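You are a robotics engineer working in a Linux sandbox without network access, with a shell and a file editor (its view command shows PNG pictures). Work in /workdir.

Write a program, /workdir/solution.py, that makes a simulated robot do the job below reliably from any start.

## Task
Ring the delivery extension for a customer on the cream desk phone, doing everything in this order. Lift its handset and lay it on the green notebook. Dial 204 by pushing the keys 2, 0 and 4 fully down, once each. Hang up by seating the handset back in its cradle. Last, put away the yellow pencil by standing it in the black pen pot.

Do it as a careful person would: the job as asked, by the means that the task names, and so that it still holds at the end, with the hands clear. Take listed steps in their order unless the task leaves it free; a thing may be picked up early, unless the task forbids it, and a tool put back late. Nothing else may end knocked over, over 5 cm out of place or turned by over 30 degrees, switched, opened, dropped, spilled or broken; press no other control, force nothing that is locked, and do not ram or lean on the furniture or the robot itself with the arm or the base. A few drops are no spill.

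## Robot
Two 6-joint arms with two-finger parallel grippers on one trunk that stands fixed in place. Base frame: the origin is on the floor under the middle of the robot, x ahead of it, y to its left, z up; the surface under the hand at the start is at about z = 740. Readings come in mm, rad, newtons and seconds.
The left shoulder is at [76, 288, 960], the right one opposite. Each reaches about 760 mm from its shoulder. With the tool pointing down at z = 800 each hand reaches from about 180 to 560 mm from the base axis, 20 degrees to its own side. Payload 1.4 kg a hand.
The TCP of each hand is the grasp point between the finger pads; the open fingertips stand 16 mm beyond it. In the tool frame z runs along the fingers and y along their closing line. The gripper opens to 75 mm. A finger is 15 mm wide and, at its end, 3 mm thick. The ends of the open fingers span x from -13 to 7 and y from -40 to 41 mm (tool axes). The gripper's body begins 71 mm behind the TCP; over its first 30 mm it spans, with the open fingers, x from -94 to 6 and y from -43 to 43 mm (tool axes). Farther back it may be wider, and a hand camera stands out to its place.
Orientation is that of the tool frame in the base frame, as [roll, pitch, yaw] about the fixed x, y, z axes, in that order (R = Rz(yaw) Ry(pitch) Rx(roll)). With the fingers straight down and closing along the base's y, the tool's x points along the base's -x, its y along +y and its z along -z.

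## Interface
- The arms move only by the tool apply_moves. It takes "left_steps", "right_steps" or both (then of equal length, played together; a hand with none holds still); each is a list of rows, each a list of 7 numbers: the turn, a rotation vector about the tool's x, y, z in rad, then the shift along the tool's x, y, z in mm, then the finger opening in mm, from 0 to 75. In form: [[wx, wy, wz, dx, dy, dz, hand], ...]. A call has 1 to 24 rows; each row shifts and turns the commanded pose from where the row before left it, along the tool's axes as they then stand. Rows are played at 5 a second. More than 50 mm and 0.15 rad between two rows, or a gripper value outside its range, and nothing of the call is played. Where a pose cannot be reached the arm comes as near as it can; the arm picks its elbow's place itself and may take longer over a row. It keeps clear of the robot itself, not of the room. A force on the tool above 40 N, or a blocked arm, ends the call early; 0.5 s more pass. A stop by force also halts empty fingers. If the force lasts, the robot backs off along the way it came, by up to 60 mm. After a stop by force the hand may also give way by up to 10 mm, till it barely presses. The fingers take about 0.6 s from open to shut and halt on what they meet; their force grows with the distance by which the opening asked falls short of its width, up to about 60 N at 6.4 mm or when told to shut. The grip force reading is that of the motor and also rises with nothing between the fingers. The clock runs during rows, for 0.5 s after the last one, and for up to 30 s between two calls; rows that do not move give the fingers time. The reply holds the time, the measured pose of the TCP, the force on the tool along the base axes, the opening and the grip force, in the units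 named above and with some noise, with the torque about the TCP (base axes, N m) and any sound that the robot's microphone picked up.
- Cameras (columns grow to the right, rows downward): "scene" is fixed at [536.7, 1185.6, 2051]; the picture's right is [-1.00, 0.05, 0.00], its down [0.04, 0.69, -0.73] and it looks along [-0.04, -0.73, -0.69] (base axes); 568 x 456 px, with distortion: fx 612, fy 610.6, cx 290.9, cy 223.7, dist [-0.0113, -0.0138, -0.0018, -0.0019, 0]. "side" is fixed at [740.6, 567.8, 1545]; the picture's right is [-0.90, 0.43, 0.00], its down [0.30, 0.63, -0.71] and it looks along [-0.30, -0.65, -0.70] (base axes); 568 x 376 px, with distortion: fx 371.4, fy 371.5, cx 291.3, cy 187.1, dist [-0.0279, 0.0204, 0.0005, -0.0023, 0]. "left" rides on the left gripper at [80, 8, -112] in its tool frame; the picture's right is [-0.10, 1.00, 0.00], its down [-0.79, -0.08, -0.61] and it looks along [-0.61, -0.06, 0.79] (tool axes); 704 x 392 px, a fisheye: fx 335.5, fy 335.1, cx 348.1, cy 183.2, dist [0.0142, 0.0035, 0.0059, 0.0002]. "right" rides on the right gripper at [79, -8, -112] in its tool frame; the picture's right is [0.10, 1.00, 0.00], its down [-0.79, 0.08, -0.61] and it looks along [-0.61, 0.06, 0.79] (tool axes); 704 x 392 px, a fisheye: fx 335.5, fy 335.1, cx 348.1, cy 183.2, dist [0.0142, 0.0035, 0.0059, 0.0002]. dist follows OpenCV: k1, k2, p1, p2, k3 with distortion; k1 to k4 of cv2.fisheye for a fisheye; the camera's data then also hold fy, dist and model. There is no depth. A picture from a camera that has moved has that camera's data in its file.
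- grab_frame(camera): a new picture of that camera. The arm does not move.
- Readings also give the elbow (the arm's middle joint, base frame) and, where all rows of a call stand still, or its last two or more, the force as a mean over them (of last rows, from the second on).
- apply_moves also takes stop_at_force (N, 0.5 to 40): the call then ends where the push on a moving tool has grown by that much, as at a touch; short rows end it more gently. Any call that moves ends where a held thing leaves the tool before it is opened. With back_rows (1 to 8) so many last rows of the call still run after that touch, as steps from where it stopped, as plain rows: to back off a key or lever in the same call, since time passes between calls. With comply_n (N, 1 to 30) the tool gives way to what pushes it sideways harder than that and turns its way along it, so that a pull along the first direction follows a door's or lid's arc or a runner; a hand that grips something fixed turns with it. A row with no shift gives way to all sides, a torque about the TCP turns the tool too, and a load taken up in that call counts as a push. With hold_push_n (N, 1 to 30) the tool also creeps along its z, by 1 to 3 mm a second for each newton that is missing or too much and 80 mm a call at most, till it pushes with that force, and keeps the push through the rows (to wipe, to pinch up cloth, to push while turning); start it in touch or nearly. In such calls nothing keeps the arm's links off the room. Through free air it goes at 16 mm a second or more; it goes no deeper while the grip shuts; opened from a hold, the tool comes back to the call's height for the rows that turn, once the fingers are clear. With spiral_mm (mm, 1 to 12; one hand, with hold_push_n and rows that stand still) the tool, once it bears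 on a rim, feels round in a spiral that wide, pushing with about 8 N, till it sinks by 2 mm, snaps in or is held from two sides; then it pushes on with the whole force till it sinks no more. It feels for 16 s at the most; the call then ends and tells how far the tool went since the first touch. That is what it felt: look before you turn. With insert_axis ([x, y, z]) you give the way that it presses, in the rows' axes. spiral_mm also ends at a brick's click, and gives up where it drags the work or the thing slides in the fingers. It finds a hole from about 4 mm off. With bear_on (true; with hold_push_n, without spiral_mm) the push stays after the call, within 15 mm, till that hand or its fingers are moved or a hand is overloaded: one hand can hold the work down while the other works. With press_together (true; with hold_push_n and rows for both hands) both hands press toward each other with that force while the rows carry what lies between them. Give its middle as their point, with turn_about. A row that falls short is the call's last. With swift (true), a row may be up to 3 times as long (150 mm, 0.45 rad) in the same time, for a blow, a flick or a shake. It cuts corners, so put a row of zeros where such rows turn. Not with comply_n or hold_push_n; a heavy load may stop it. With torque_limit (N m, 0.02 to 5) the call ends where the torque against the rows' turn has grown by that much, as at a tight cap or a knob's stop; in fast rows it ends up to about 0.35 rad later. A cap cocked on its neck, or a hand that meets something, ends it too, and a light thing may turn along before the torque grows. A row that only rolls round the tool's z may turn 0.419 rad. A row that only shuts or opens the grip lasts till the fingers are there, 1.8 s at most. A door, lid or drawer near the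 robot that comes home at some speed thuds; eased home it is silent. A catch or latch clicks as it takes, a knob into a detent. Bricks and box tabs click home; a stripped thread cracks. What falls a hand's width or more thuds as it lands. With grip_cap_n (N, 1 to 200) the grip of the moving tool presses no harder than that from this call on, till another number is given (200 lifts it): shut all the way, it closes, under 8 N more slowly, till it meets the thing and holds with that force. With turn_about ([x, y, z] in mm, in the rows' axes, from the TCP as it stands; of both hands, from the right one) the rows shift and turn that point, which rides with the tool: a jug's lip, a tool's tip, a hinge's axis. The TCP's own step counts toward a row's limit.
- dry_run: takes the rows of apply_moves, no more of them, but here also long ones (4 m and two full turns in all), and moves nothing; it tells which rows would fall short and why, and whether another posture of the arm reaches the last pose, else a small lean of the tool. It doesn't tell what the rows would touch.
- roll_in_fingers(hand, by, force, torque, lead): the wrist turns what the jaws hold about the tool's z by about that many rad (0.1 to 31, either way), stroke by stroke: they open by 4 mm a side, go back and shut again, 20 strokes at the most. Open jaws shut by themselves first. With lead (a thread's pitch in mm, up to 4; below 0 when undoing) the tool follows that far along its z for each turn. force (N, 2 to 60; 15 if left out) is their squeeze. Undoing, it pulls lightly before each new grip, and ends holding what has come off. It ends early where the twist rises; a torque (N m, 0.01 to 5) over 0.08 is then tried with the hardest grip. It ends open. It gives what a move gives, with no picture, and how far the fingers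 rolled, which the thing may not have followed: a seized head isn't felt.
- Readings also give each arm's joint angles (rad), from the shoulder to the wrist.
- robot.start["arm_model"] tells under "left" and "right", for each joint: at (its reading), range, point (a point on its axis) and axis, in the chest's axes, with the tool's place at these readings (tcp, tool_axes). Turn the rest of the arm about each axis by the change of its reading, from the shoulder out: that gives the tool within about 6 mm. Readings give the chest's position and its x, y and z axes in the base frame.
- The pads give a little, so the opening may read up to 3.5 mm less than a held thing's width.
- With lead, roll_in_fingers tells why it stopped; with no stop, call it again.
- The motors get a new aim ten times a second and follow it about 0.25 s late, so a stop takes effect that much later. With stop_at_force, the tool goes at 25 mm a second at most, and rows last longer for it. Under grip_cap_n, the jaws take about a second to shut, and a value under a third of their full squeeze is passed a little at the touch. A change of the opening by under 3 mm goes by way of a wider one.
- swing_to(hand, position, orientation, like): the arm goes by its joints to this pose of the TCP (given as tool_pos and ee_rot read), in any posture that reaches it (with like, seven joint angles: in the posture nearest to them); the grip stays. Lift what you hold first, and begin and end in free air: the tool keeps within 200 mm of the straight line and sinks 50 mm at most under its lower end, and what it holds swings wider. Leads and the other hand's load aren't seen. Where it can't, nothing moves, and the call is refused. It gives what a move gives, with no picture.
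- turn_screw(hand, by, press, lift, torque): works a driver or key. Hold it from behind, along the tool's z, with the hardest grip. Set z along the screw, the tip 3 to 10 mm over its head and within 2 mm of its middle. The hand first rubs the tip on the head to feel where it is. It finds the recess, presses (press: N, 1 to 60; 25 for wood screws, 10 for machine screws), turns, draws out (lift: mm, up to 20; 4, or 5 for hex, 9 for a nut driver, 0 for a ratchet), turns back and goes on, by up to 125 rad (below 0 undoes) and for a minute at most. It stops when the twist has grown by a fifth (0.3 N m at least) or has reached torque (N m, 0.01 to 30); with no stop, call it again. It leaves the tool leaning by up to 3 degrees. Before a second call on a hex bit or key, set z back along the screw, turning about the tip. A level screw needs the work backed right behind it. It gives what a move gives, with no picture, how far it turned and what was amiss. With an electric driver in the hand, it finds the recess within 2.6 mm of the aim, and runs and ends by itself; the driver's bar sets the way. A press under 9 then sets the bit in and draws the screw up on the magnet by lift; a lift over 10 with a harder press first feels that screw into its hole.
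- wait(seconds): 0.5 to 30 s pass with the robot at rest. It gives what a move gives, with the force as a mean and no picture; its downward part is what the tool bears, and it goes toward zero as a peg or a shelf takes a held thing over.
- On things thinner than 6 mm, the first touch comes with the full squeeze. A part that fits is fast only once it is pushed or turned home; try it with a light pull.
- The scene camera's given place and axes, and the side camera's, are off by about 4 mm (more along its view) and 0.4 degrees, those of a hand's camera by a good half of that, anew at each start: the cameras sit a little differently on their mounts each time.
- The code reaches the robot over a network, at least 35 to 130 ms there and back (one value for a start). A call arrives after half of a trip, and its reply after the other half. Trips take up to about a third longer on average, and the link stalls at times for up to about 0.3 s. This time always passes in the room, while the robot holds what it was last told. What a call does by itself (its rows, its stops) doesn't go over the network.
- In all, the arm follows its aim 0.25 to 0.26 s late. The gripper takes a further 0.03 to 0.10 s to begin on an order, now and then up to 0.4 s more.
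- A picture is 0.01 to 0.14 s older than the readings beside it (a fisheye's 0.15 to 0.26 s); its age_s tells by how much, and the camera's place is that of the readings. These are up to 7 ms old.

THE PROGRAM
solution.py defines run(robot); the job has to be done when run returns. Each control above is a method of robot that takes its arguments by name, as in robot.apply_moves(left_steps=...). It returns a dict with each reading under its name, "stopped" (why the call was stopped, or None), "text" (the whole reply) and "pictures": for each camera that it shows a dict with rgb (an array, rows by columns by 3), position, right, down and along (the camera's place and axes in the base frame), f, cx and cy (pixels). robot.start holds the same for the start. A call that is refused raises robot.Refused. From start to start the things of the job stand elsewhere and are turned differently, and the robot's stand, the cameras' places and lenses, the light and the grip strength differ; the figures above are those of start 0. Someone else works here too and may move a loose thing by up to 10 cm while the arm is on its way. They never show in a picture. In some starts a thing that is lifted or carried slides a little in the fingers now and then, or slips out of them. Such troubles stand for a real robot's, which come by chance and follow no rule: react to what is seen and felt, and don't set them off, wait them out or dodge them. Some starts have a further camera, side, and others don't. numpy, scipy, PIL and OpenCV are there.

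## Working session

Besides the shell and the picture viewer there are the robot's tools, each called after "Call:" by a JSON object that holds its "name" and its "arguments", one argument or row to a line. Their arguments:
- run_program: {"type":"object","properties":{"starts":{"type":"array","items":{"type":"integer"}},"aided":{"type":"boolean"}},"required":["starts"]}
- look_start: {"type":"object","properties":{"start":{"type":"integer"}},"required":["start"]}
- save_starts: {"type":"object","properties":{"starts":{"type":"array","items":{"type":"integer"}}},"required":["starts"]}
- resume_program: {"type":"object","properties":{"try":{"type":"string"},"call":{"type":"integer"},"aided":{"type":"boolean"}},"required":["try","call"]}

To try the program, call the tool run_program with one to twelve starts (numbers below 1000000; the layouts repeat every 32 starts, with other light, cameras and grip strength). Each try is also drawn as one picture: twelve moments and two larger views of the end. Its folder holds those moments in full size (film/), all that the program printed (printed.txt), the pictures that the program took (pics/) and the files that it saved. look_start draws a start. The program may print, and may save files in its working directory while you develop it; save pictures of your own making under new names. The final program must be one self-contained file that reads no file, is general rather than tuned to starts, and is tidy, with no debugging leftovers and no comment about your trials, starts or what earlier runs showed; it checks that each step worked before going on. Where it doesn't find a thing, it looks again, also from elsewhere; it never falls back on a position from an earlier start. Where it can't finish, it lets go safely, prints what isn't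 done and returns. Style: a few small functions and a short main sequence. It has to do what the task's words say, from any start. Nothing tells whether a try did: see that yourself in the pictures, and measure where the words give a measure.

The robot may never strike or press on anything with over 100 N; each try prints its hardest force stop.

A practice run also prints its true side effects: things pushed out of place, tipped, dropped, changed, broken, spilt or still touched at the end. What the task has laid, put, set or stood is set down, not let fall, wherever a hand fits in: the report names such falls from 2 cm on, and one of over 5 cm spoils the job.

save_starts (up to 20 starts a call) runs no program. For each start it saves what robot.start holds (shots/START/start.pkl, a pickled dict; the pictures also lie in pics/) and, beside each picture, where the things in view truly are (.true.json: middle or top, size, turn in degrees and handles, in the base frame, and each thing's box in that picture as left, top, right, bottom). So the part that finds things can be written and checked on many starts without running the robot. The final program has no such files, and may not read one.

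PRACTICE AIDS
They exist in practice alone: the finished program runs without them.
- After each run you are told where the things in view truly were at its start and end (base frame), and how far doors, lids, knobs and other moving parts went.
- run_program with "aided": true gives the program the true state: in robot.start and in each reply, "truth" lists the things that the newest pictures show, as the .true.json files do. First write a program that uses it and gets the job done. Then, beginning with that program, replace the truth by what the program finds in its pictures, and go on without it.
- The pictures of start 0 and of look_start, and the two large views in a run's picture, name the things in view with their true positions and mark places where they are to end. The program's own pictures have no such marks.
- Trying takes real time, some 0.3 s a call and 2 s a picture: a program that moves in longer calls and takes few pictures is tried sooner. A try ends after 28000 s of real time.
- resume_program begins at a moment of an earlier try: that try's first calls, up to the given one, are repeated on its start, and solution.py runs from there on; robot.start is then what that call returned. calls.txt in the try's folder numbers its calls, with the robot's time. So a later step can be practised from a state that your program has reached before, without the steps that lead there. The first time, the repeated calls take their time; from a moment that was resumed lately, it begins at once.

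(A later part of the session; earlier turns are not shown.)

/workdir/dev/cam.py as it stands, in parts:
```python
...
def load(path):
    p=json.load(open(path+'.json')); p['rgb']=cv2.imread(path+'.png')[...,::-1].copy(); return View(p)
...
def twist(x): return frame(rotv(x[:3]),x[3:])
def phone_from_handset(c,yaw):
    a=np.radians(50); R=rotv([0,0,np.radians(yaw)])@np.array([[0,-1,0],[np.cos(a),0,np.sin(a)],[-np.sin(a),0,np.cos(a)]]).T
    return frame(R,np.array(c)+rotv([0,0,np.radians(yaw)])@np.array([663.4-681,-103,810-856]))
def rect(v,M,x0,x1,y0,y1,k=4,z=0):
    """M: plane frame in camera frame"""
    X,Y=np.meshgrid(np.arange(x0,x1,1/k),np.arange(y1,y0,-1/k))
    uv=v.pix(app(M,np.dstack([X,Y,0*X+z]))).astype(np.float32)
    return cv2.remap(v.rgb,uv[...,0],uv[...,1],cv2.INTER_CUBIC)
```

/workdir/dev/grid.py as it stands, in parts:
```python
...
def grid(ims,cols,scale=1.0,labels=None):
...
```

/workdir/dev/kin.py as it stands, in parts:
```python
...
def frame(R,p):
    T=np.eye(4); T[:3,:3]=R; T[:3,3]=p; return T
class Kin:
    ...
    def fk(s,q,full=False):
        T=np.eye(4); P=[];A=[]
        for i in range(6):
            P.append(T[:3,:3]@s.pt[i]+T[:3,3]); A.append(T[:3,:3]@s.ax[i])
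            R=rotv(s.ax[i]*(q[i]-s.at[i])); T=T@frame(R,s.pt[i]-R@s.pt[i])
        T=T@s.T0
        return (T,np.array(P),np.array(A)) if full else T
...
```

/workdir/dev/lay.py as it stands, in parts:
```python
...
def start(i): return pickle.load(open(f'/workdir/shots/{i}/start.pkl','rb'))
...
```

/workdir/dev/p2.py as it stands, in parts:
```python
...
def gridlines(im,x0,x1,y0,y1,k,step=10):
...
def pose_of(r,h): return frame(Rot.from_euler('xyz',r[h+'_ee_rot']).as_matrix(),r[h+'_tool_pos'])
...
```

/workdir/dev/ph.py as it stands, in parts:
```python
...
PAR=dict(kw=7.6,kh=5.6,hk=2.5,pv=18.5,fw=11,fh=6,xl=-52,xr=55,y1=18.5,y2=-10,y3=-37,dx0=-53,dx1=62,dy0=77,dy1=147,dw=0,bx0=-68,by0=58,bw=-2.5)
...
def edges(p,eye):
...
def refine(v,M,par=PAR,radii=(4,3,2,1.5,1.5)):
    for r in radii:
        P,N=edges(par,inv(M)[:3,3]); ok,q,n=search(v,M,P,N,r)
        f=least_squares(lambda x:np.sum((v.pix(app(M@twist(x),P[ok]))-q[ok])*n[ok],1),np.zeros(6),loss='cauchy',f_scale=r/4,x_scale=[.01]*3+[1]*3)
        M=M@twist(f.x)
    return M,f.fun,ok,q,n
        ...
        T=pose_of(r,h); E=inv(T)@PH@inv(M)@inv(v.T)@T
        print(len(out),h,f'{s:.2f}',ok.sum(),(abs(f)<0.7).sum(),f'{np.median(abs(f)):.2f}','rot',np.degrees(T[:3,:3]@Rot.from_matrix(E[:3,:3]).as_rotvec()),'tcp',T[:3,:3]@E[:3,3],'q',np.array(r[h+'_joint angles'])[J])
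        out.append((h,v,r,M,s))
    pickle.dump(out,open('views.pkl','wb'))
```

```bash
cd /workdir/dev; cat > ba.py <<'E'
from ph import *
V=pickle.load(open('views.pkl','rb')); V=[list(x) for i,x in enumerate(V) if i!=16]
par=dict(PAR); names=[k for k in par if k!='pv']+['pv']
for it in range(4):
    obs=[]
    for x in V:
        M,f,ok,q,n=refine(x[1],x[3],par,(3,2,1.5) if it<2 else (1.5,1.5)); x[3]=M; obs.append((ok,q,n))
    def res(z):
        p=dict(zip(names,z[:len(names)])); R=[]
        for i,(x,(ok,q,n)) in enumerate(zip(V,obs)):
            P,N=edges(p,inv(x[3])[:3,3]); M=x[3]@twist(z[len(names)+6*i:][:6]*[.01,.01,.01,1,1,1])
            R.append(np.sum((x[1].pix(app(M,P[ok]))-q[ok])*n[ok],1))
        return np.concatenate(R)
    z0=np.r_[[par[k] for k in names],np.zeros(6*len(V))]
    from scipy.sparse import lil_matrix
    sp=lil_matrix((sum(o[0].sum() for o in obs),len(z0))); sp[:,:len(names)]=1; a=0
    for i,o in enumerate(obs): sp[a:a+o[0].sum(),len(names)+6*i:len(names)+6*i+6]=1; a+=o[0].sum()
    f=least_squares(res,z0,loss='cauchy',f_scale=0.4,jac_sparsity=sp,max_nfev=25)
    par=dict(zip(names,f.x[:len(names)]))
    for i,x in enumerate(V): x[3]=x[3]@twist(f.x[len(names)+6*i:][:6]*[.01,.01,.01,1,1,1])
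    print({k:round(float(v),2) for k,v in par.items()},np.median(abs(f.fun)))
pickle.dump((V,par),open('views2.pkl','wb'))
PH=phone_from_handset([681,89,856],0)
for h,v,r,M,s in V:
    T=pose_of(r,h); E=inv(T)@PH@inv(M)@inv(v.T)@T
    print(h,'rot',np.degrees(T[:3,:3]@Rot.from_matrix(E[:3,:3]).as_rotvec()),'tcp',T[:3,:3]@E[:3,3],'q',np.array(r[h+'_joint angles'])[J])
E
time python3 ba.py
```

```text
{'kw': 7.65, 'kh': 5.76, 'hk': 1.96, 'fw': 10.84, 'fh': 6.14, 'xl': -52.07, 'xr': 55.0, 'y1': 18.63, 'y2': -9.59, 'y3': -37.06, 'dx0': -53.11, 'dx1': 61.5, 'dy0': 76.88, 'dy1': 146.58, 'dw': 0.24, 'bx0': -68.0, 'by0': 58.13, 'bw': -2.47, 'pv': 18.53} 0.23689433341215005
{'kw': 7.7, 'kh': 5.81, 'hk': 1.68, 'fw': 10.86, 'fh': 6.19, 'xl': -52.13, 'xr': 55.07, 'y1': 18.68, 'y2': -9.57, 'y3': -37.12, 'dx0': -53.23, 'dx1': 61.08, 'dy0': 76.88, 'dy1': 146.11, 'dw': 0.29, 'bx0': -68.0, 'by0': 58.2, 'bw': -2.45, 'pv': 18.55} 0.21755802979983624
{'kw': 7.73, 'kh': 5.84, 'hk': 1.55, 'fw': 10.89, 'fh': 6.22, 'xl': -52.19, 'xr': 55.13, 'y1': 18.69, 'y2': -9.58, 'y3': -37.14, 'dx0': -53.35, 'dx1': 60.76, 'dy0': 76.89, 'dy1': 145.75, 'dw': 0.29, 'bx0': -68.0, 'by0': 58.24, 'bw': -2.47, 'pv': 18.57} 0.2047576848763343
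{'kw': 7.75, 'kh': 5.85, 'hk': 1.47, 'fw': 10.9, 'fh': 6.24, 'xl': -52.23, 'xr': 55.18, 'y1': 18.7, 'y2': -9.59, 'y3': -37.17, 'dx0': -53.46, 'dx1': 60.52, 'dy0': 76.9, 'dy1': 145.48, 'dw': 0.26, 'bx0': -68.0, 'by0': 58.26, 'bw': -2.47, 'pv': 18.59} 0.2002964332740152
right rot [-4.22  1.77  1.25] tcp [  4.96 -15.14 -26.93] q [0.59 0.57 1.75 0.05 2.01 1.99]
right rot [-4.03  2.82  1.51] tcp [  6.37 -12.58 -24.36] q [ 0.55  0.73  1.62 -0.01  1.99  1.94]
right rot [-3.73  3.65  1.41] tcp [  7.71 -11.67 -22.16] q [ 0.51  0.91  1.44 -0.    1.95  1.92]
right rot [-4.61  4.1   0.7 ] tcp [ 10.7  -11.58 -20.52] q [ 0.63  0.78  1.55 -0.15  2.1   0.35]
right rot [-4.37  4.29  1.  ] tcp [  9.27  -8.5  -18.71] q [ 0.59  0.94  1.38 -0.13  2.08  0.33]
left rot [-0.5  -5.34  0.14] tcp [-23.16  -4.73  11.65] q [ 0.56  0.46  2.04 -0.53  2.09  0.21]
left rot [-0.21 -5.01  0.5 ] tcp [-21.56  -4.42  13.88] q [ 0.5   0.62  1.86 -0.53  2.04  0.18]
left rot [-0.17 -4.49  0.48] tcp [-19.68  -4.09  15.6 ] q [ 0.45  0.79  1.63 -0.46  2.    0.17]
left rot [ 0.5  -5.95  0.53] tcp [-21.11  -7.87  12.86] q [0.44 0.7  1.31 0.3  1.91 0.29]
left rot [ 0.03 -5.31 -0.02] tcp [-15.69  -6.2   12.63] q [0.48 0.69 1.4  0.28 1.72 0.15]
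left rot [-0.22 -6.93 -0.98] tcp [-15.52  -1.82   7.99] q [0.49 0.7  1.38 0.29 1.73 0.95]
left rot [ 0.01 -2.59 -0.09] tcp [-10.35  -3.83  17.27] q [0.51 0.71 1.34 0.31 1.75 1.75]
left rot [ 1.76 -7.82  1.13] tcp [-21.98  -7.42   8.  ] q [0.29 0.76 1.24 0.43 1.23 1.2 ]
left rot [ 0.65 -4.51 -0.06] tcp [-10.46  -1.08  13.6 ] q [ 0.26  0.78  1.22  0.42  1.2  -0.39]
left rot [-0.16 -0.05 -0.67] tcp [  2.8  -13.05   9.7 ] q [ 0.24  0.78  1.18  0.47  1.2  -1.19]
left rot [ 0.77 -3.78 -0.53] tcp [-10.22  -4.6   17.  ] q [ 0.23  0.79  1.1   0.54  1.19 -1.99]
left rot [-0.38 -5.62 -0.71] tcp [-14.09  -4.58   9.91] q [0.58 0.78 1.23 0.44 1.97 0.43]
right rot [-4.14  3.79  0.03] tcp [  4.7   -8.81 -16.96] q [0.55 0.68 1.38 0.3  1.77 0.21]
right rot [-3.9   4.21  0.74] tcp [  1.06  -6.14 -16.29] q [ 0.53  0.69  1.34  0.35  1.76 -0.6 ]
right rot [-2.43 -0.15  1.08] tcp [-10.03 -21.81   6.1 ] q [ 0.3   0.84  1.01  0.56  1.24 -1.93]
right rot [-2.33  3.31  0.87] tcp [ -4.71  -7.28 -16.48] q [ 0.29  0.8   1.14  0.48  1.23 -1.15]
right rot [-3.16  4.2  -0.53] tcp [  2.68  -6.68 -14.89] q [0.34 0.81 1.18 0.41 1.26 0.46]
right rot [-3.39  0.51 -0.4 ] tcp [ -0.66  -7.68 -22.11] q [0.36 0.81 1.17 0.43 1.27 1.25]
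right rot [-3.75  2.74  1.72] tcp [  3.12 -13.77 -20.93] q [0.57 0.8  1.18 0.4  1.79 1.8 ]
real	1m3.746s
user	1m2.723s
sys	0m0.277s
```

```bash
cd /workdir/dev; cat > ba.py <<'E'
from ph import *
V,par=pickle.load(open('views2.pkl','rb'))
names=[k for k in par if k!='bx0']
for it in range(10):
    A=np.zeros((len(names),)*2); b=np.zeros(len(names)); fs=[]
    for x in V:
        M,f,ok,q,n=refine(x[1],x[3],par,(2,1.5)); x[3]=M; eye=inv(M)[:3,3]
        def res(p,d):
            P,N=edges(p,eye); return np.sum((x[1].pix(app(M@twist(d),P[ok]))-q[ok])*n[ok],1)
        r=res(par,np.zeros(6)); w=1/np.sqrt(1+(r/0.4)**2); fs.append(r)
        Jp=np.array([(res({**par,k:par[k]+1e-3},np.zeros(6))-r)/1e-3 for k in names]).T*w[:,None]
        Jx=np.array([(res(par,e*1e-5)-r)/1e-5 for e in np.eye(6)]).T*w[:,None]
        Jp-=Jx@np.linalg.lstsq(Jx,Jp,rcond=None)[0]
        A+=Jp.T@Jp; b+=Jp.T@(r*w)
    d=-np.linalg.solve(A,b); par.update({k:par[k]+x for k,x in zip(names,d)})
print({k:round(float(v),2) for k,v in par.items()},np.median(abs(np.concatenate(fs))))
print(0.3*np.sqrt(np.diag(np.linalg.inv(A))))
pickle.dump((V,par),open('views3.pkl','wb'))
PH=phone_from_handset([681,89,856],0)
for h,v,r,M,s in V:
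    T=pose_of(r,h); E=inv(T)@PH@inv(M)@inv(v.T)@T
    print(h,'rot',np.degrees(T[:3,:3]@Rot.from_matrix(E[:3,:3]).as_rotvec()),'tcp',T[:3,:3]@E[:3,3],'q',np.array(r[h+'_joint angles'])[J])
ims=[]
for i in [1,9,11,17]:
    ims.append(gridlines(rect(V[i][1],V[i][3],-140,90,-70,170,2.2)[...,::-1],-140,90,-70,170,2.2))
cv2.imwrite('g.png',grid(ims,4))
E
time python3 ba.py
```

```text
{'kw': 7.74, 'kh': 5.83, 'hk': 1.4, 'fw': 10.85, 'fh': 6.21, 'xl': -52.18, 'xr': 55.1, 'y1': 18.51, 'y2': -9.54, 'y3': -37.0, 'dx0': -53.51, 'dx1': 57.3, 'dy0': 74.61, 'dy1': 139.17, 'dw': 2.07, 'bx0': -68.0, 'by0': 57.2, 'bw': -2.23, 'pv': 18.5} 0.15061046838218184
[0.01 0.01 0.03 0.01 0.01 0.03 0.03 0.02 0.02 0.03 0.04 0.05 0.05 0.1  0.06 0.04 0.06 0.01]
right rot [-4.36  4.53  0.75] tcp [  8.69 -13.89 -21.9 ] q [0.59 0.57 1.75 0.05 2.01 1.99]
right rot [-4.13  4.62  1.05] tcp [  7.99 -12.03 -22.39] q [ 0.55  0.73  1.62 -0.01  1.99  1.94]
right rot [-3.79  4.75  1.03] tcp [  8.22 -11.64 -21.75] q [ 0.51  0.91  1.44 -0.    1.95  1.92]
right rot [-4.59  4.72  0.83] tcp [ 11.13 -11.7  -19.67] q [ 0.63  0.78  1.55 -0.15  2.1   0.35]
right rot [-4.35  4.71  1.15] tcp [  9.49  -8.59 -18.35] q [ 0.59  0.94  1.38 -0.13  2.08  0.33]
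left rot [-0.28 -3.64  0.14] tcp [-19.17  -5.53  16.51] q [ 0.56  0.46  2.04 -0.53  2.09  0.21]
left rot [-0.07 -3.72  0.23] tcp [-18.1   -4.61  16.34] q [ 0.5   0.62  1.86 -0.53  2.04  0.18]
left rot [-0.03 -3.67  0.19] tcp [-17.27  -4.5   16.52] q [ 0.45  0.79  1.63 -0.46  2.    0.17]
left rot [ 0.34 -3.71 -0.26] tcp [-13.52  -7.2   15.16] q [0.44 0.7  1.31 0.3  1.91 0.29]
left rot [-0.   -3.98 -0.37] tcp [-11.9   -5.96  14.54] q [0.48 0.69 1.4  0.28 1.72 0.15]
left rot [ 0.25 -4.04  0.18] tcp [-11.18  -4.74  13.88] q [0.49 0.7  1.38 0.29 1.73 0.95]
left rot [ 0.13 -3.57  0.02] tcp [-12.7   -4.19  15.77] q [0.51 0.71 1.34 0.31 1.75 1.75]
left rot [ 0.98 -4.11  0.14] tcp [-11.15  -4.4   11.92] q [0.29 0.76 1.24 0.43 1.23 1.2 ]
left rot [ 0.37 -4.15 -0.53] tcp [-7.16 -2.54 12.13] q [ 0.26  0.78  1.22  0.42  1.2  -0.39]
left rot [ 0.66 -4.01 -0.42] tcp [-8.44 -3.51 15.51] q [ 0.24  0.78  1.18  0.47  1.2  -1.19]
left rot [ 0.85 -3.74 -0.48] tcp [-10.21  -4.53  17.66] q [ 0.23  0.79  1.1   0.54  1.19 -1.99]
left rot [-0.22 -3.88 -0.44] tcp [-11.24  -5.33  13.42] q [0.58 0.78 1.23 0.44 1.97 0.43]
right rot [-3.55  4.11  1.38] tcp [  6.7  -11.74 -17.15] q [0.55 0.68 1.38 0.3  1.77 0.21]
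right rot [-3.29  4.65  1.66] tcp [  4.2   -7.02 -17.78] q [ 0.53  0.69  1.34  0.35  1.76 -0.6 ]
right rot [-1.28 -0.87  1.19] tcp [-11.88 -24.13   3.41] q [ 0.3   0.84  1.01  0.56  1.24 -1.93]
right rot [-2.19  4.95  1.11] tcp [ -0.43  -3.24 -18.83] q [ 0.29  0.8   1.14  0.48  1.23 -1.15]
right rot [-2.38  4.26  0.9 ] tcp [  5.2   -8.95 -16.46] q [0.34 0.81 1.18 0.41 1.26 0.46]
right rot [-2.77  4.51  0.71] tcp [  7.89  -9.99 -18.42] q [0.36 0.81 1.17 0.43 1.27 1.25]
right rot [-4.05  4.32  1.02] tcp [  8.65 -13.67 -21.82] q [0.57 0.8  1.18 0.4  1.79 1.8 ]
real	0m10.546s
user	0m9.965s
sys	0m0.448s
```

View /workdir/dev/g.png

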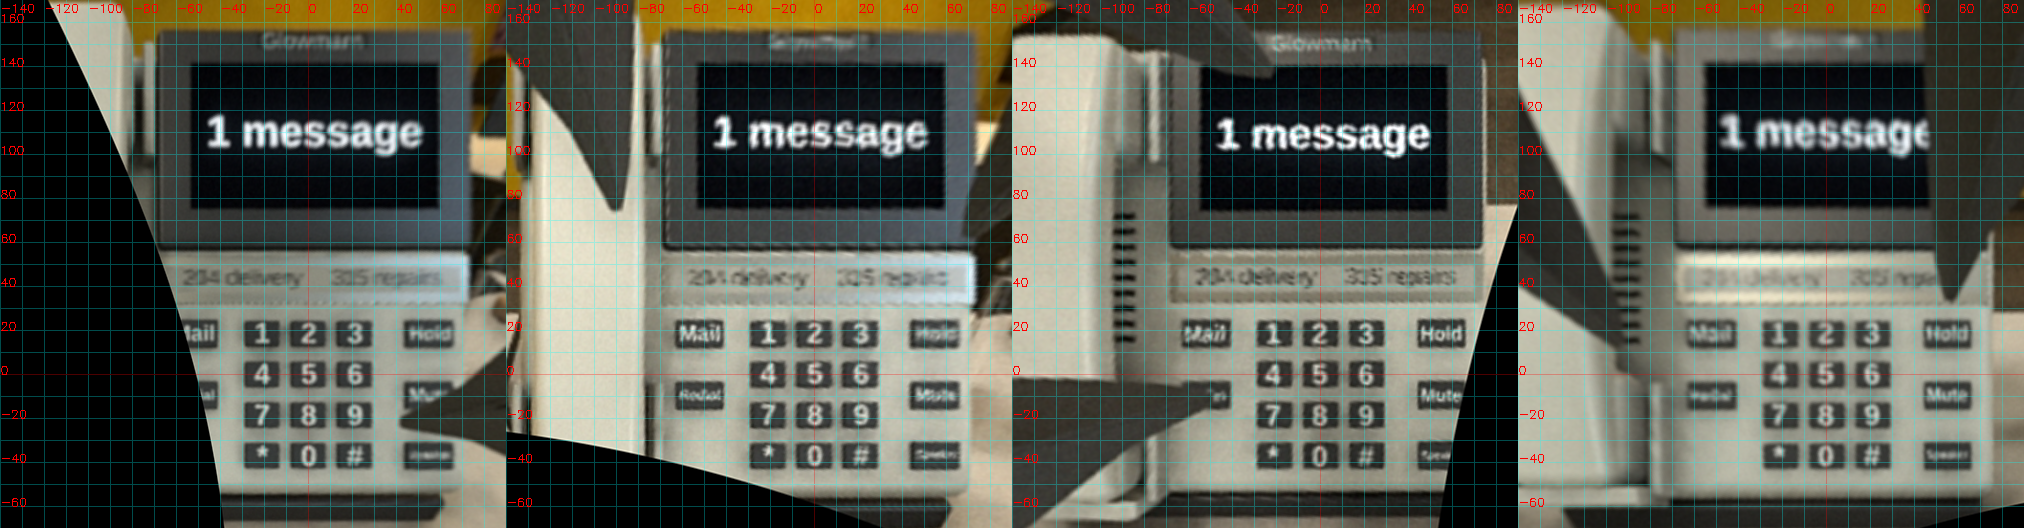

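```bash
cd /workdir/dev; cat > cal.py <<'E'
from ph import *; from lay import start
V,par=pickle.load(open('views3.pkl','rb')); PH=phone_from_handset([681,89,856],0); s=start(0)
for hand in ['left','right']:
    K=Kin(s,hand); D=[]
    for i,(h,v,r,M,_) in enumerate(V):
        if h!=hand or i==19: continue
        T=pose_of(r,h); C=inv(T)@v.T; q=np.array(r[h+'_joint angles'])[J]
        D.append((q,T,C,PH@inv(M),np.array(r[h+'_wrist_force'])))
        F=K.fk(q)
    print('fk vs read',np.abs([K.fk(q)[:3,3]-T[:3,3] for q,T,C,_,_ in D]).max(0))
    def res(x,mode):
        R=[]
        for q,T,C,W,_ in D:
            P=K.fk(q+x[:6])@inv(K.fk(q))@T
            if mode>=2: P=frame(np.eye(3),x[12:15])@P
            E=inv(P)@W@inv(C@twist(x[6:12]))
            R.append(np.r_[P[:3,:3]@Rot.from_matrix(E[:3,:3]).as_rotvec()*200,P[:3,:3]@E[:3,3]])
        return np.r_[np.ravel(R),x[6:9]/0.004*(1 if mode else 1e3),x[9:12]/2*(1 if mode else 1e3),x[12:15]/10]
    for mode in range(3):
        f=least_squares(res,np.zeros(15),args=(mode,),x_scale=[.01]*9+[1]*6)
        print(hand,mode,'dq deg',np.degrees(f.x[:6]),'cam',np.degrees(f.x[6:9]),f.x[9:12],'base',f.x[12:],'rms',f.fun[:-9].reshape(-1,6).std(0))
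        if mode==1: print(f.fun[:-9].reshape(-1,6))
E
python3 cal.py
```

```text
fk vs read [0.37 0.39 0.8 ]
left 0 dq deg [ 1.58 -4.46  6.13 -4.93  2.18 -0.43] cam [-0. -0.  0.] [-0. -0. -0.] base [0. 0. 0.] rms [1.   0.61 0.85 0.89 3.8  1.41]
left 1 dq deg [ 1.39 -3.1   4.63 -4.62  1.99 -0.56] cam [-0.46  0.02  0.06] [-1.1   2.76 -5.62] base [0. 0. 0.] rms [0.56 0.41 0.57 1.22 1.79 1.3 ]
[[ 0.74 -0.64 -0.47  0.97 -4.94  2.85]
 [ 0.88 -0.75 -0.2   1.45 -1.72  0.65]
 [ 0.59 -0.46 -0.33  0.92  0.73 -0.85]
 [ 0.19  0.36 -0.04 -1.68 -0.16  0.14]
 [-0.24 -0.17 -0.05 -0.48 -0.93 -0.02]
 [-0.09 -0.65  1.03  0.47  0.52 -1.4 ]
 [-0.96 -0.07  0.11 -0.24  0.89 -1.12]
 [-0.19 -0.69  0.97 -2.18  0.71 -1.01]
 [-0.75 -0.54 -0.23  0.26  2.06 -1.11]
 [ 0.22 -1.02  1.01 -1.04  1.02  0.65]
 [ 0.24 -1.14  1.09 -2.46  0.2   1.37]
 [-0.57 -0.07  0.11 -0.45  1.59 -1.86]]
left 2 dq deg [ 0.61 -0.73  1.01 -3.59  1.53 -1.07] cam [-0.38 -0.05 -0.04] [ 0.18  1.78 -3.34] base [-14.89  -1.83   2.1 ] rms [0.32 0.42 0.55 0.74 1.12 0.59]
fk vs read [0.51 0.65 0.71]
right 0 dq deg [-1.33  4.61 -6.95  7.48 -0.8  -2.4 ] cam [-0.  0.  0.] [0. 0. 0.] base [0. 0. 0.] rms [0.77 1.24 0.9  2.25 4.57 2.2 ]
right 1 dq deg [-1.15  3.33 -5.35  7.35 -0.68 -2.3 ] cam [-0.08  0.18  0.1 ] [ 1.11 -0.85  7.3 ] base [0. 0. 0.] rms [0.71 0.95 0.74 1.34 1.9  1.48]
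[[-0.3  -0.11 -0.32 -1.7  -2.53 -0.69]
 [-0.15 -0.11  0.73 -1.49  0.64  1.13]
 [ 0.24  0.03  0.56  0.7   2.75  3.64]
 [ 0.12  0.62  0.04 -0.42 -2.86 -1.24]
 [ 0.28  0.18  1.13 -0.29  2.03  1.61]
 [ 0.59 -0.95  0.82  0.23 -2.73 -1.57]
 [ 1.12  0.05  1.74 -0.23 -0.09 -0.89]
 [-0.51  2.31 -0.05  1.56  2.18 -0.76]
 [-0.82  0.99 -0.55  1.5  -0.43 -0.94]
 [-1.66  2.24 -0.86  2.53  0.55  0.16]
 [-0.47  0.46  0.11  2.14  0.66  0.68]]
right 2 dq deg [-0.09 -0.23 -0.08  5.94 -0.12 -1.48] cam [-0.22  0.14  0.06] [1.4  1.95 2.2 ] base [21.37 -0.83 -8.07] rms [0.47 0.57 0.67 0.63 1.03 0.65]
```

```bash
cd /workdir/dev; cat > hs.py <<'E'
from ph import *
V,par=pickle.load(open('views3.pkl','rb'))
ims=[]
for i,u in [(14,-124),(15,-124),(20,-82),(11,-82)]:
    M=V[i][3]@frame(np.array([[0,0,1],[1,0,0],[0,1,0.]]),[u,0,0])
    box=(-70,170,-30,55)
    ims.append(gridlines(rect(V[i][1],M,*box,4)[...,::-1],*box,4)); print(inv(V[i][3])[:3,3])
for i in [7,10]:
    M=V[i][3]@frame(np.array([[0,-1,0],[1,0,0],[0,0,1.]]),[-103,0,30]); box=(-70,170,-42,43)
    ims.append(gridlines(rect(V[i][1],M,*box,4)[...,::-1],*box,4)); print(inv(V[i][3])[:3,3])
cv2.imwrite('g.png',grid(ims,2))
E
python3 hs.py
```

```text
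[-270.8    76.36  159.12]
[-247.29  186.82  163.91]
[219.7   67.62 134.85]
[ 54.88  31.58 277.45]
[-105.16  -86.38  158.61]
[ -6.91 -50.4  267.45]
```

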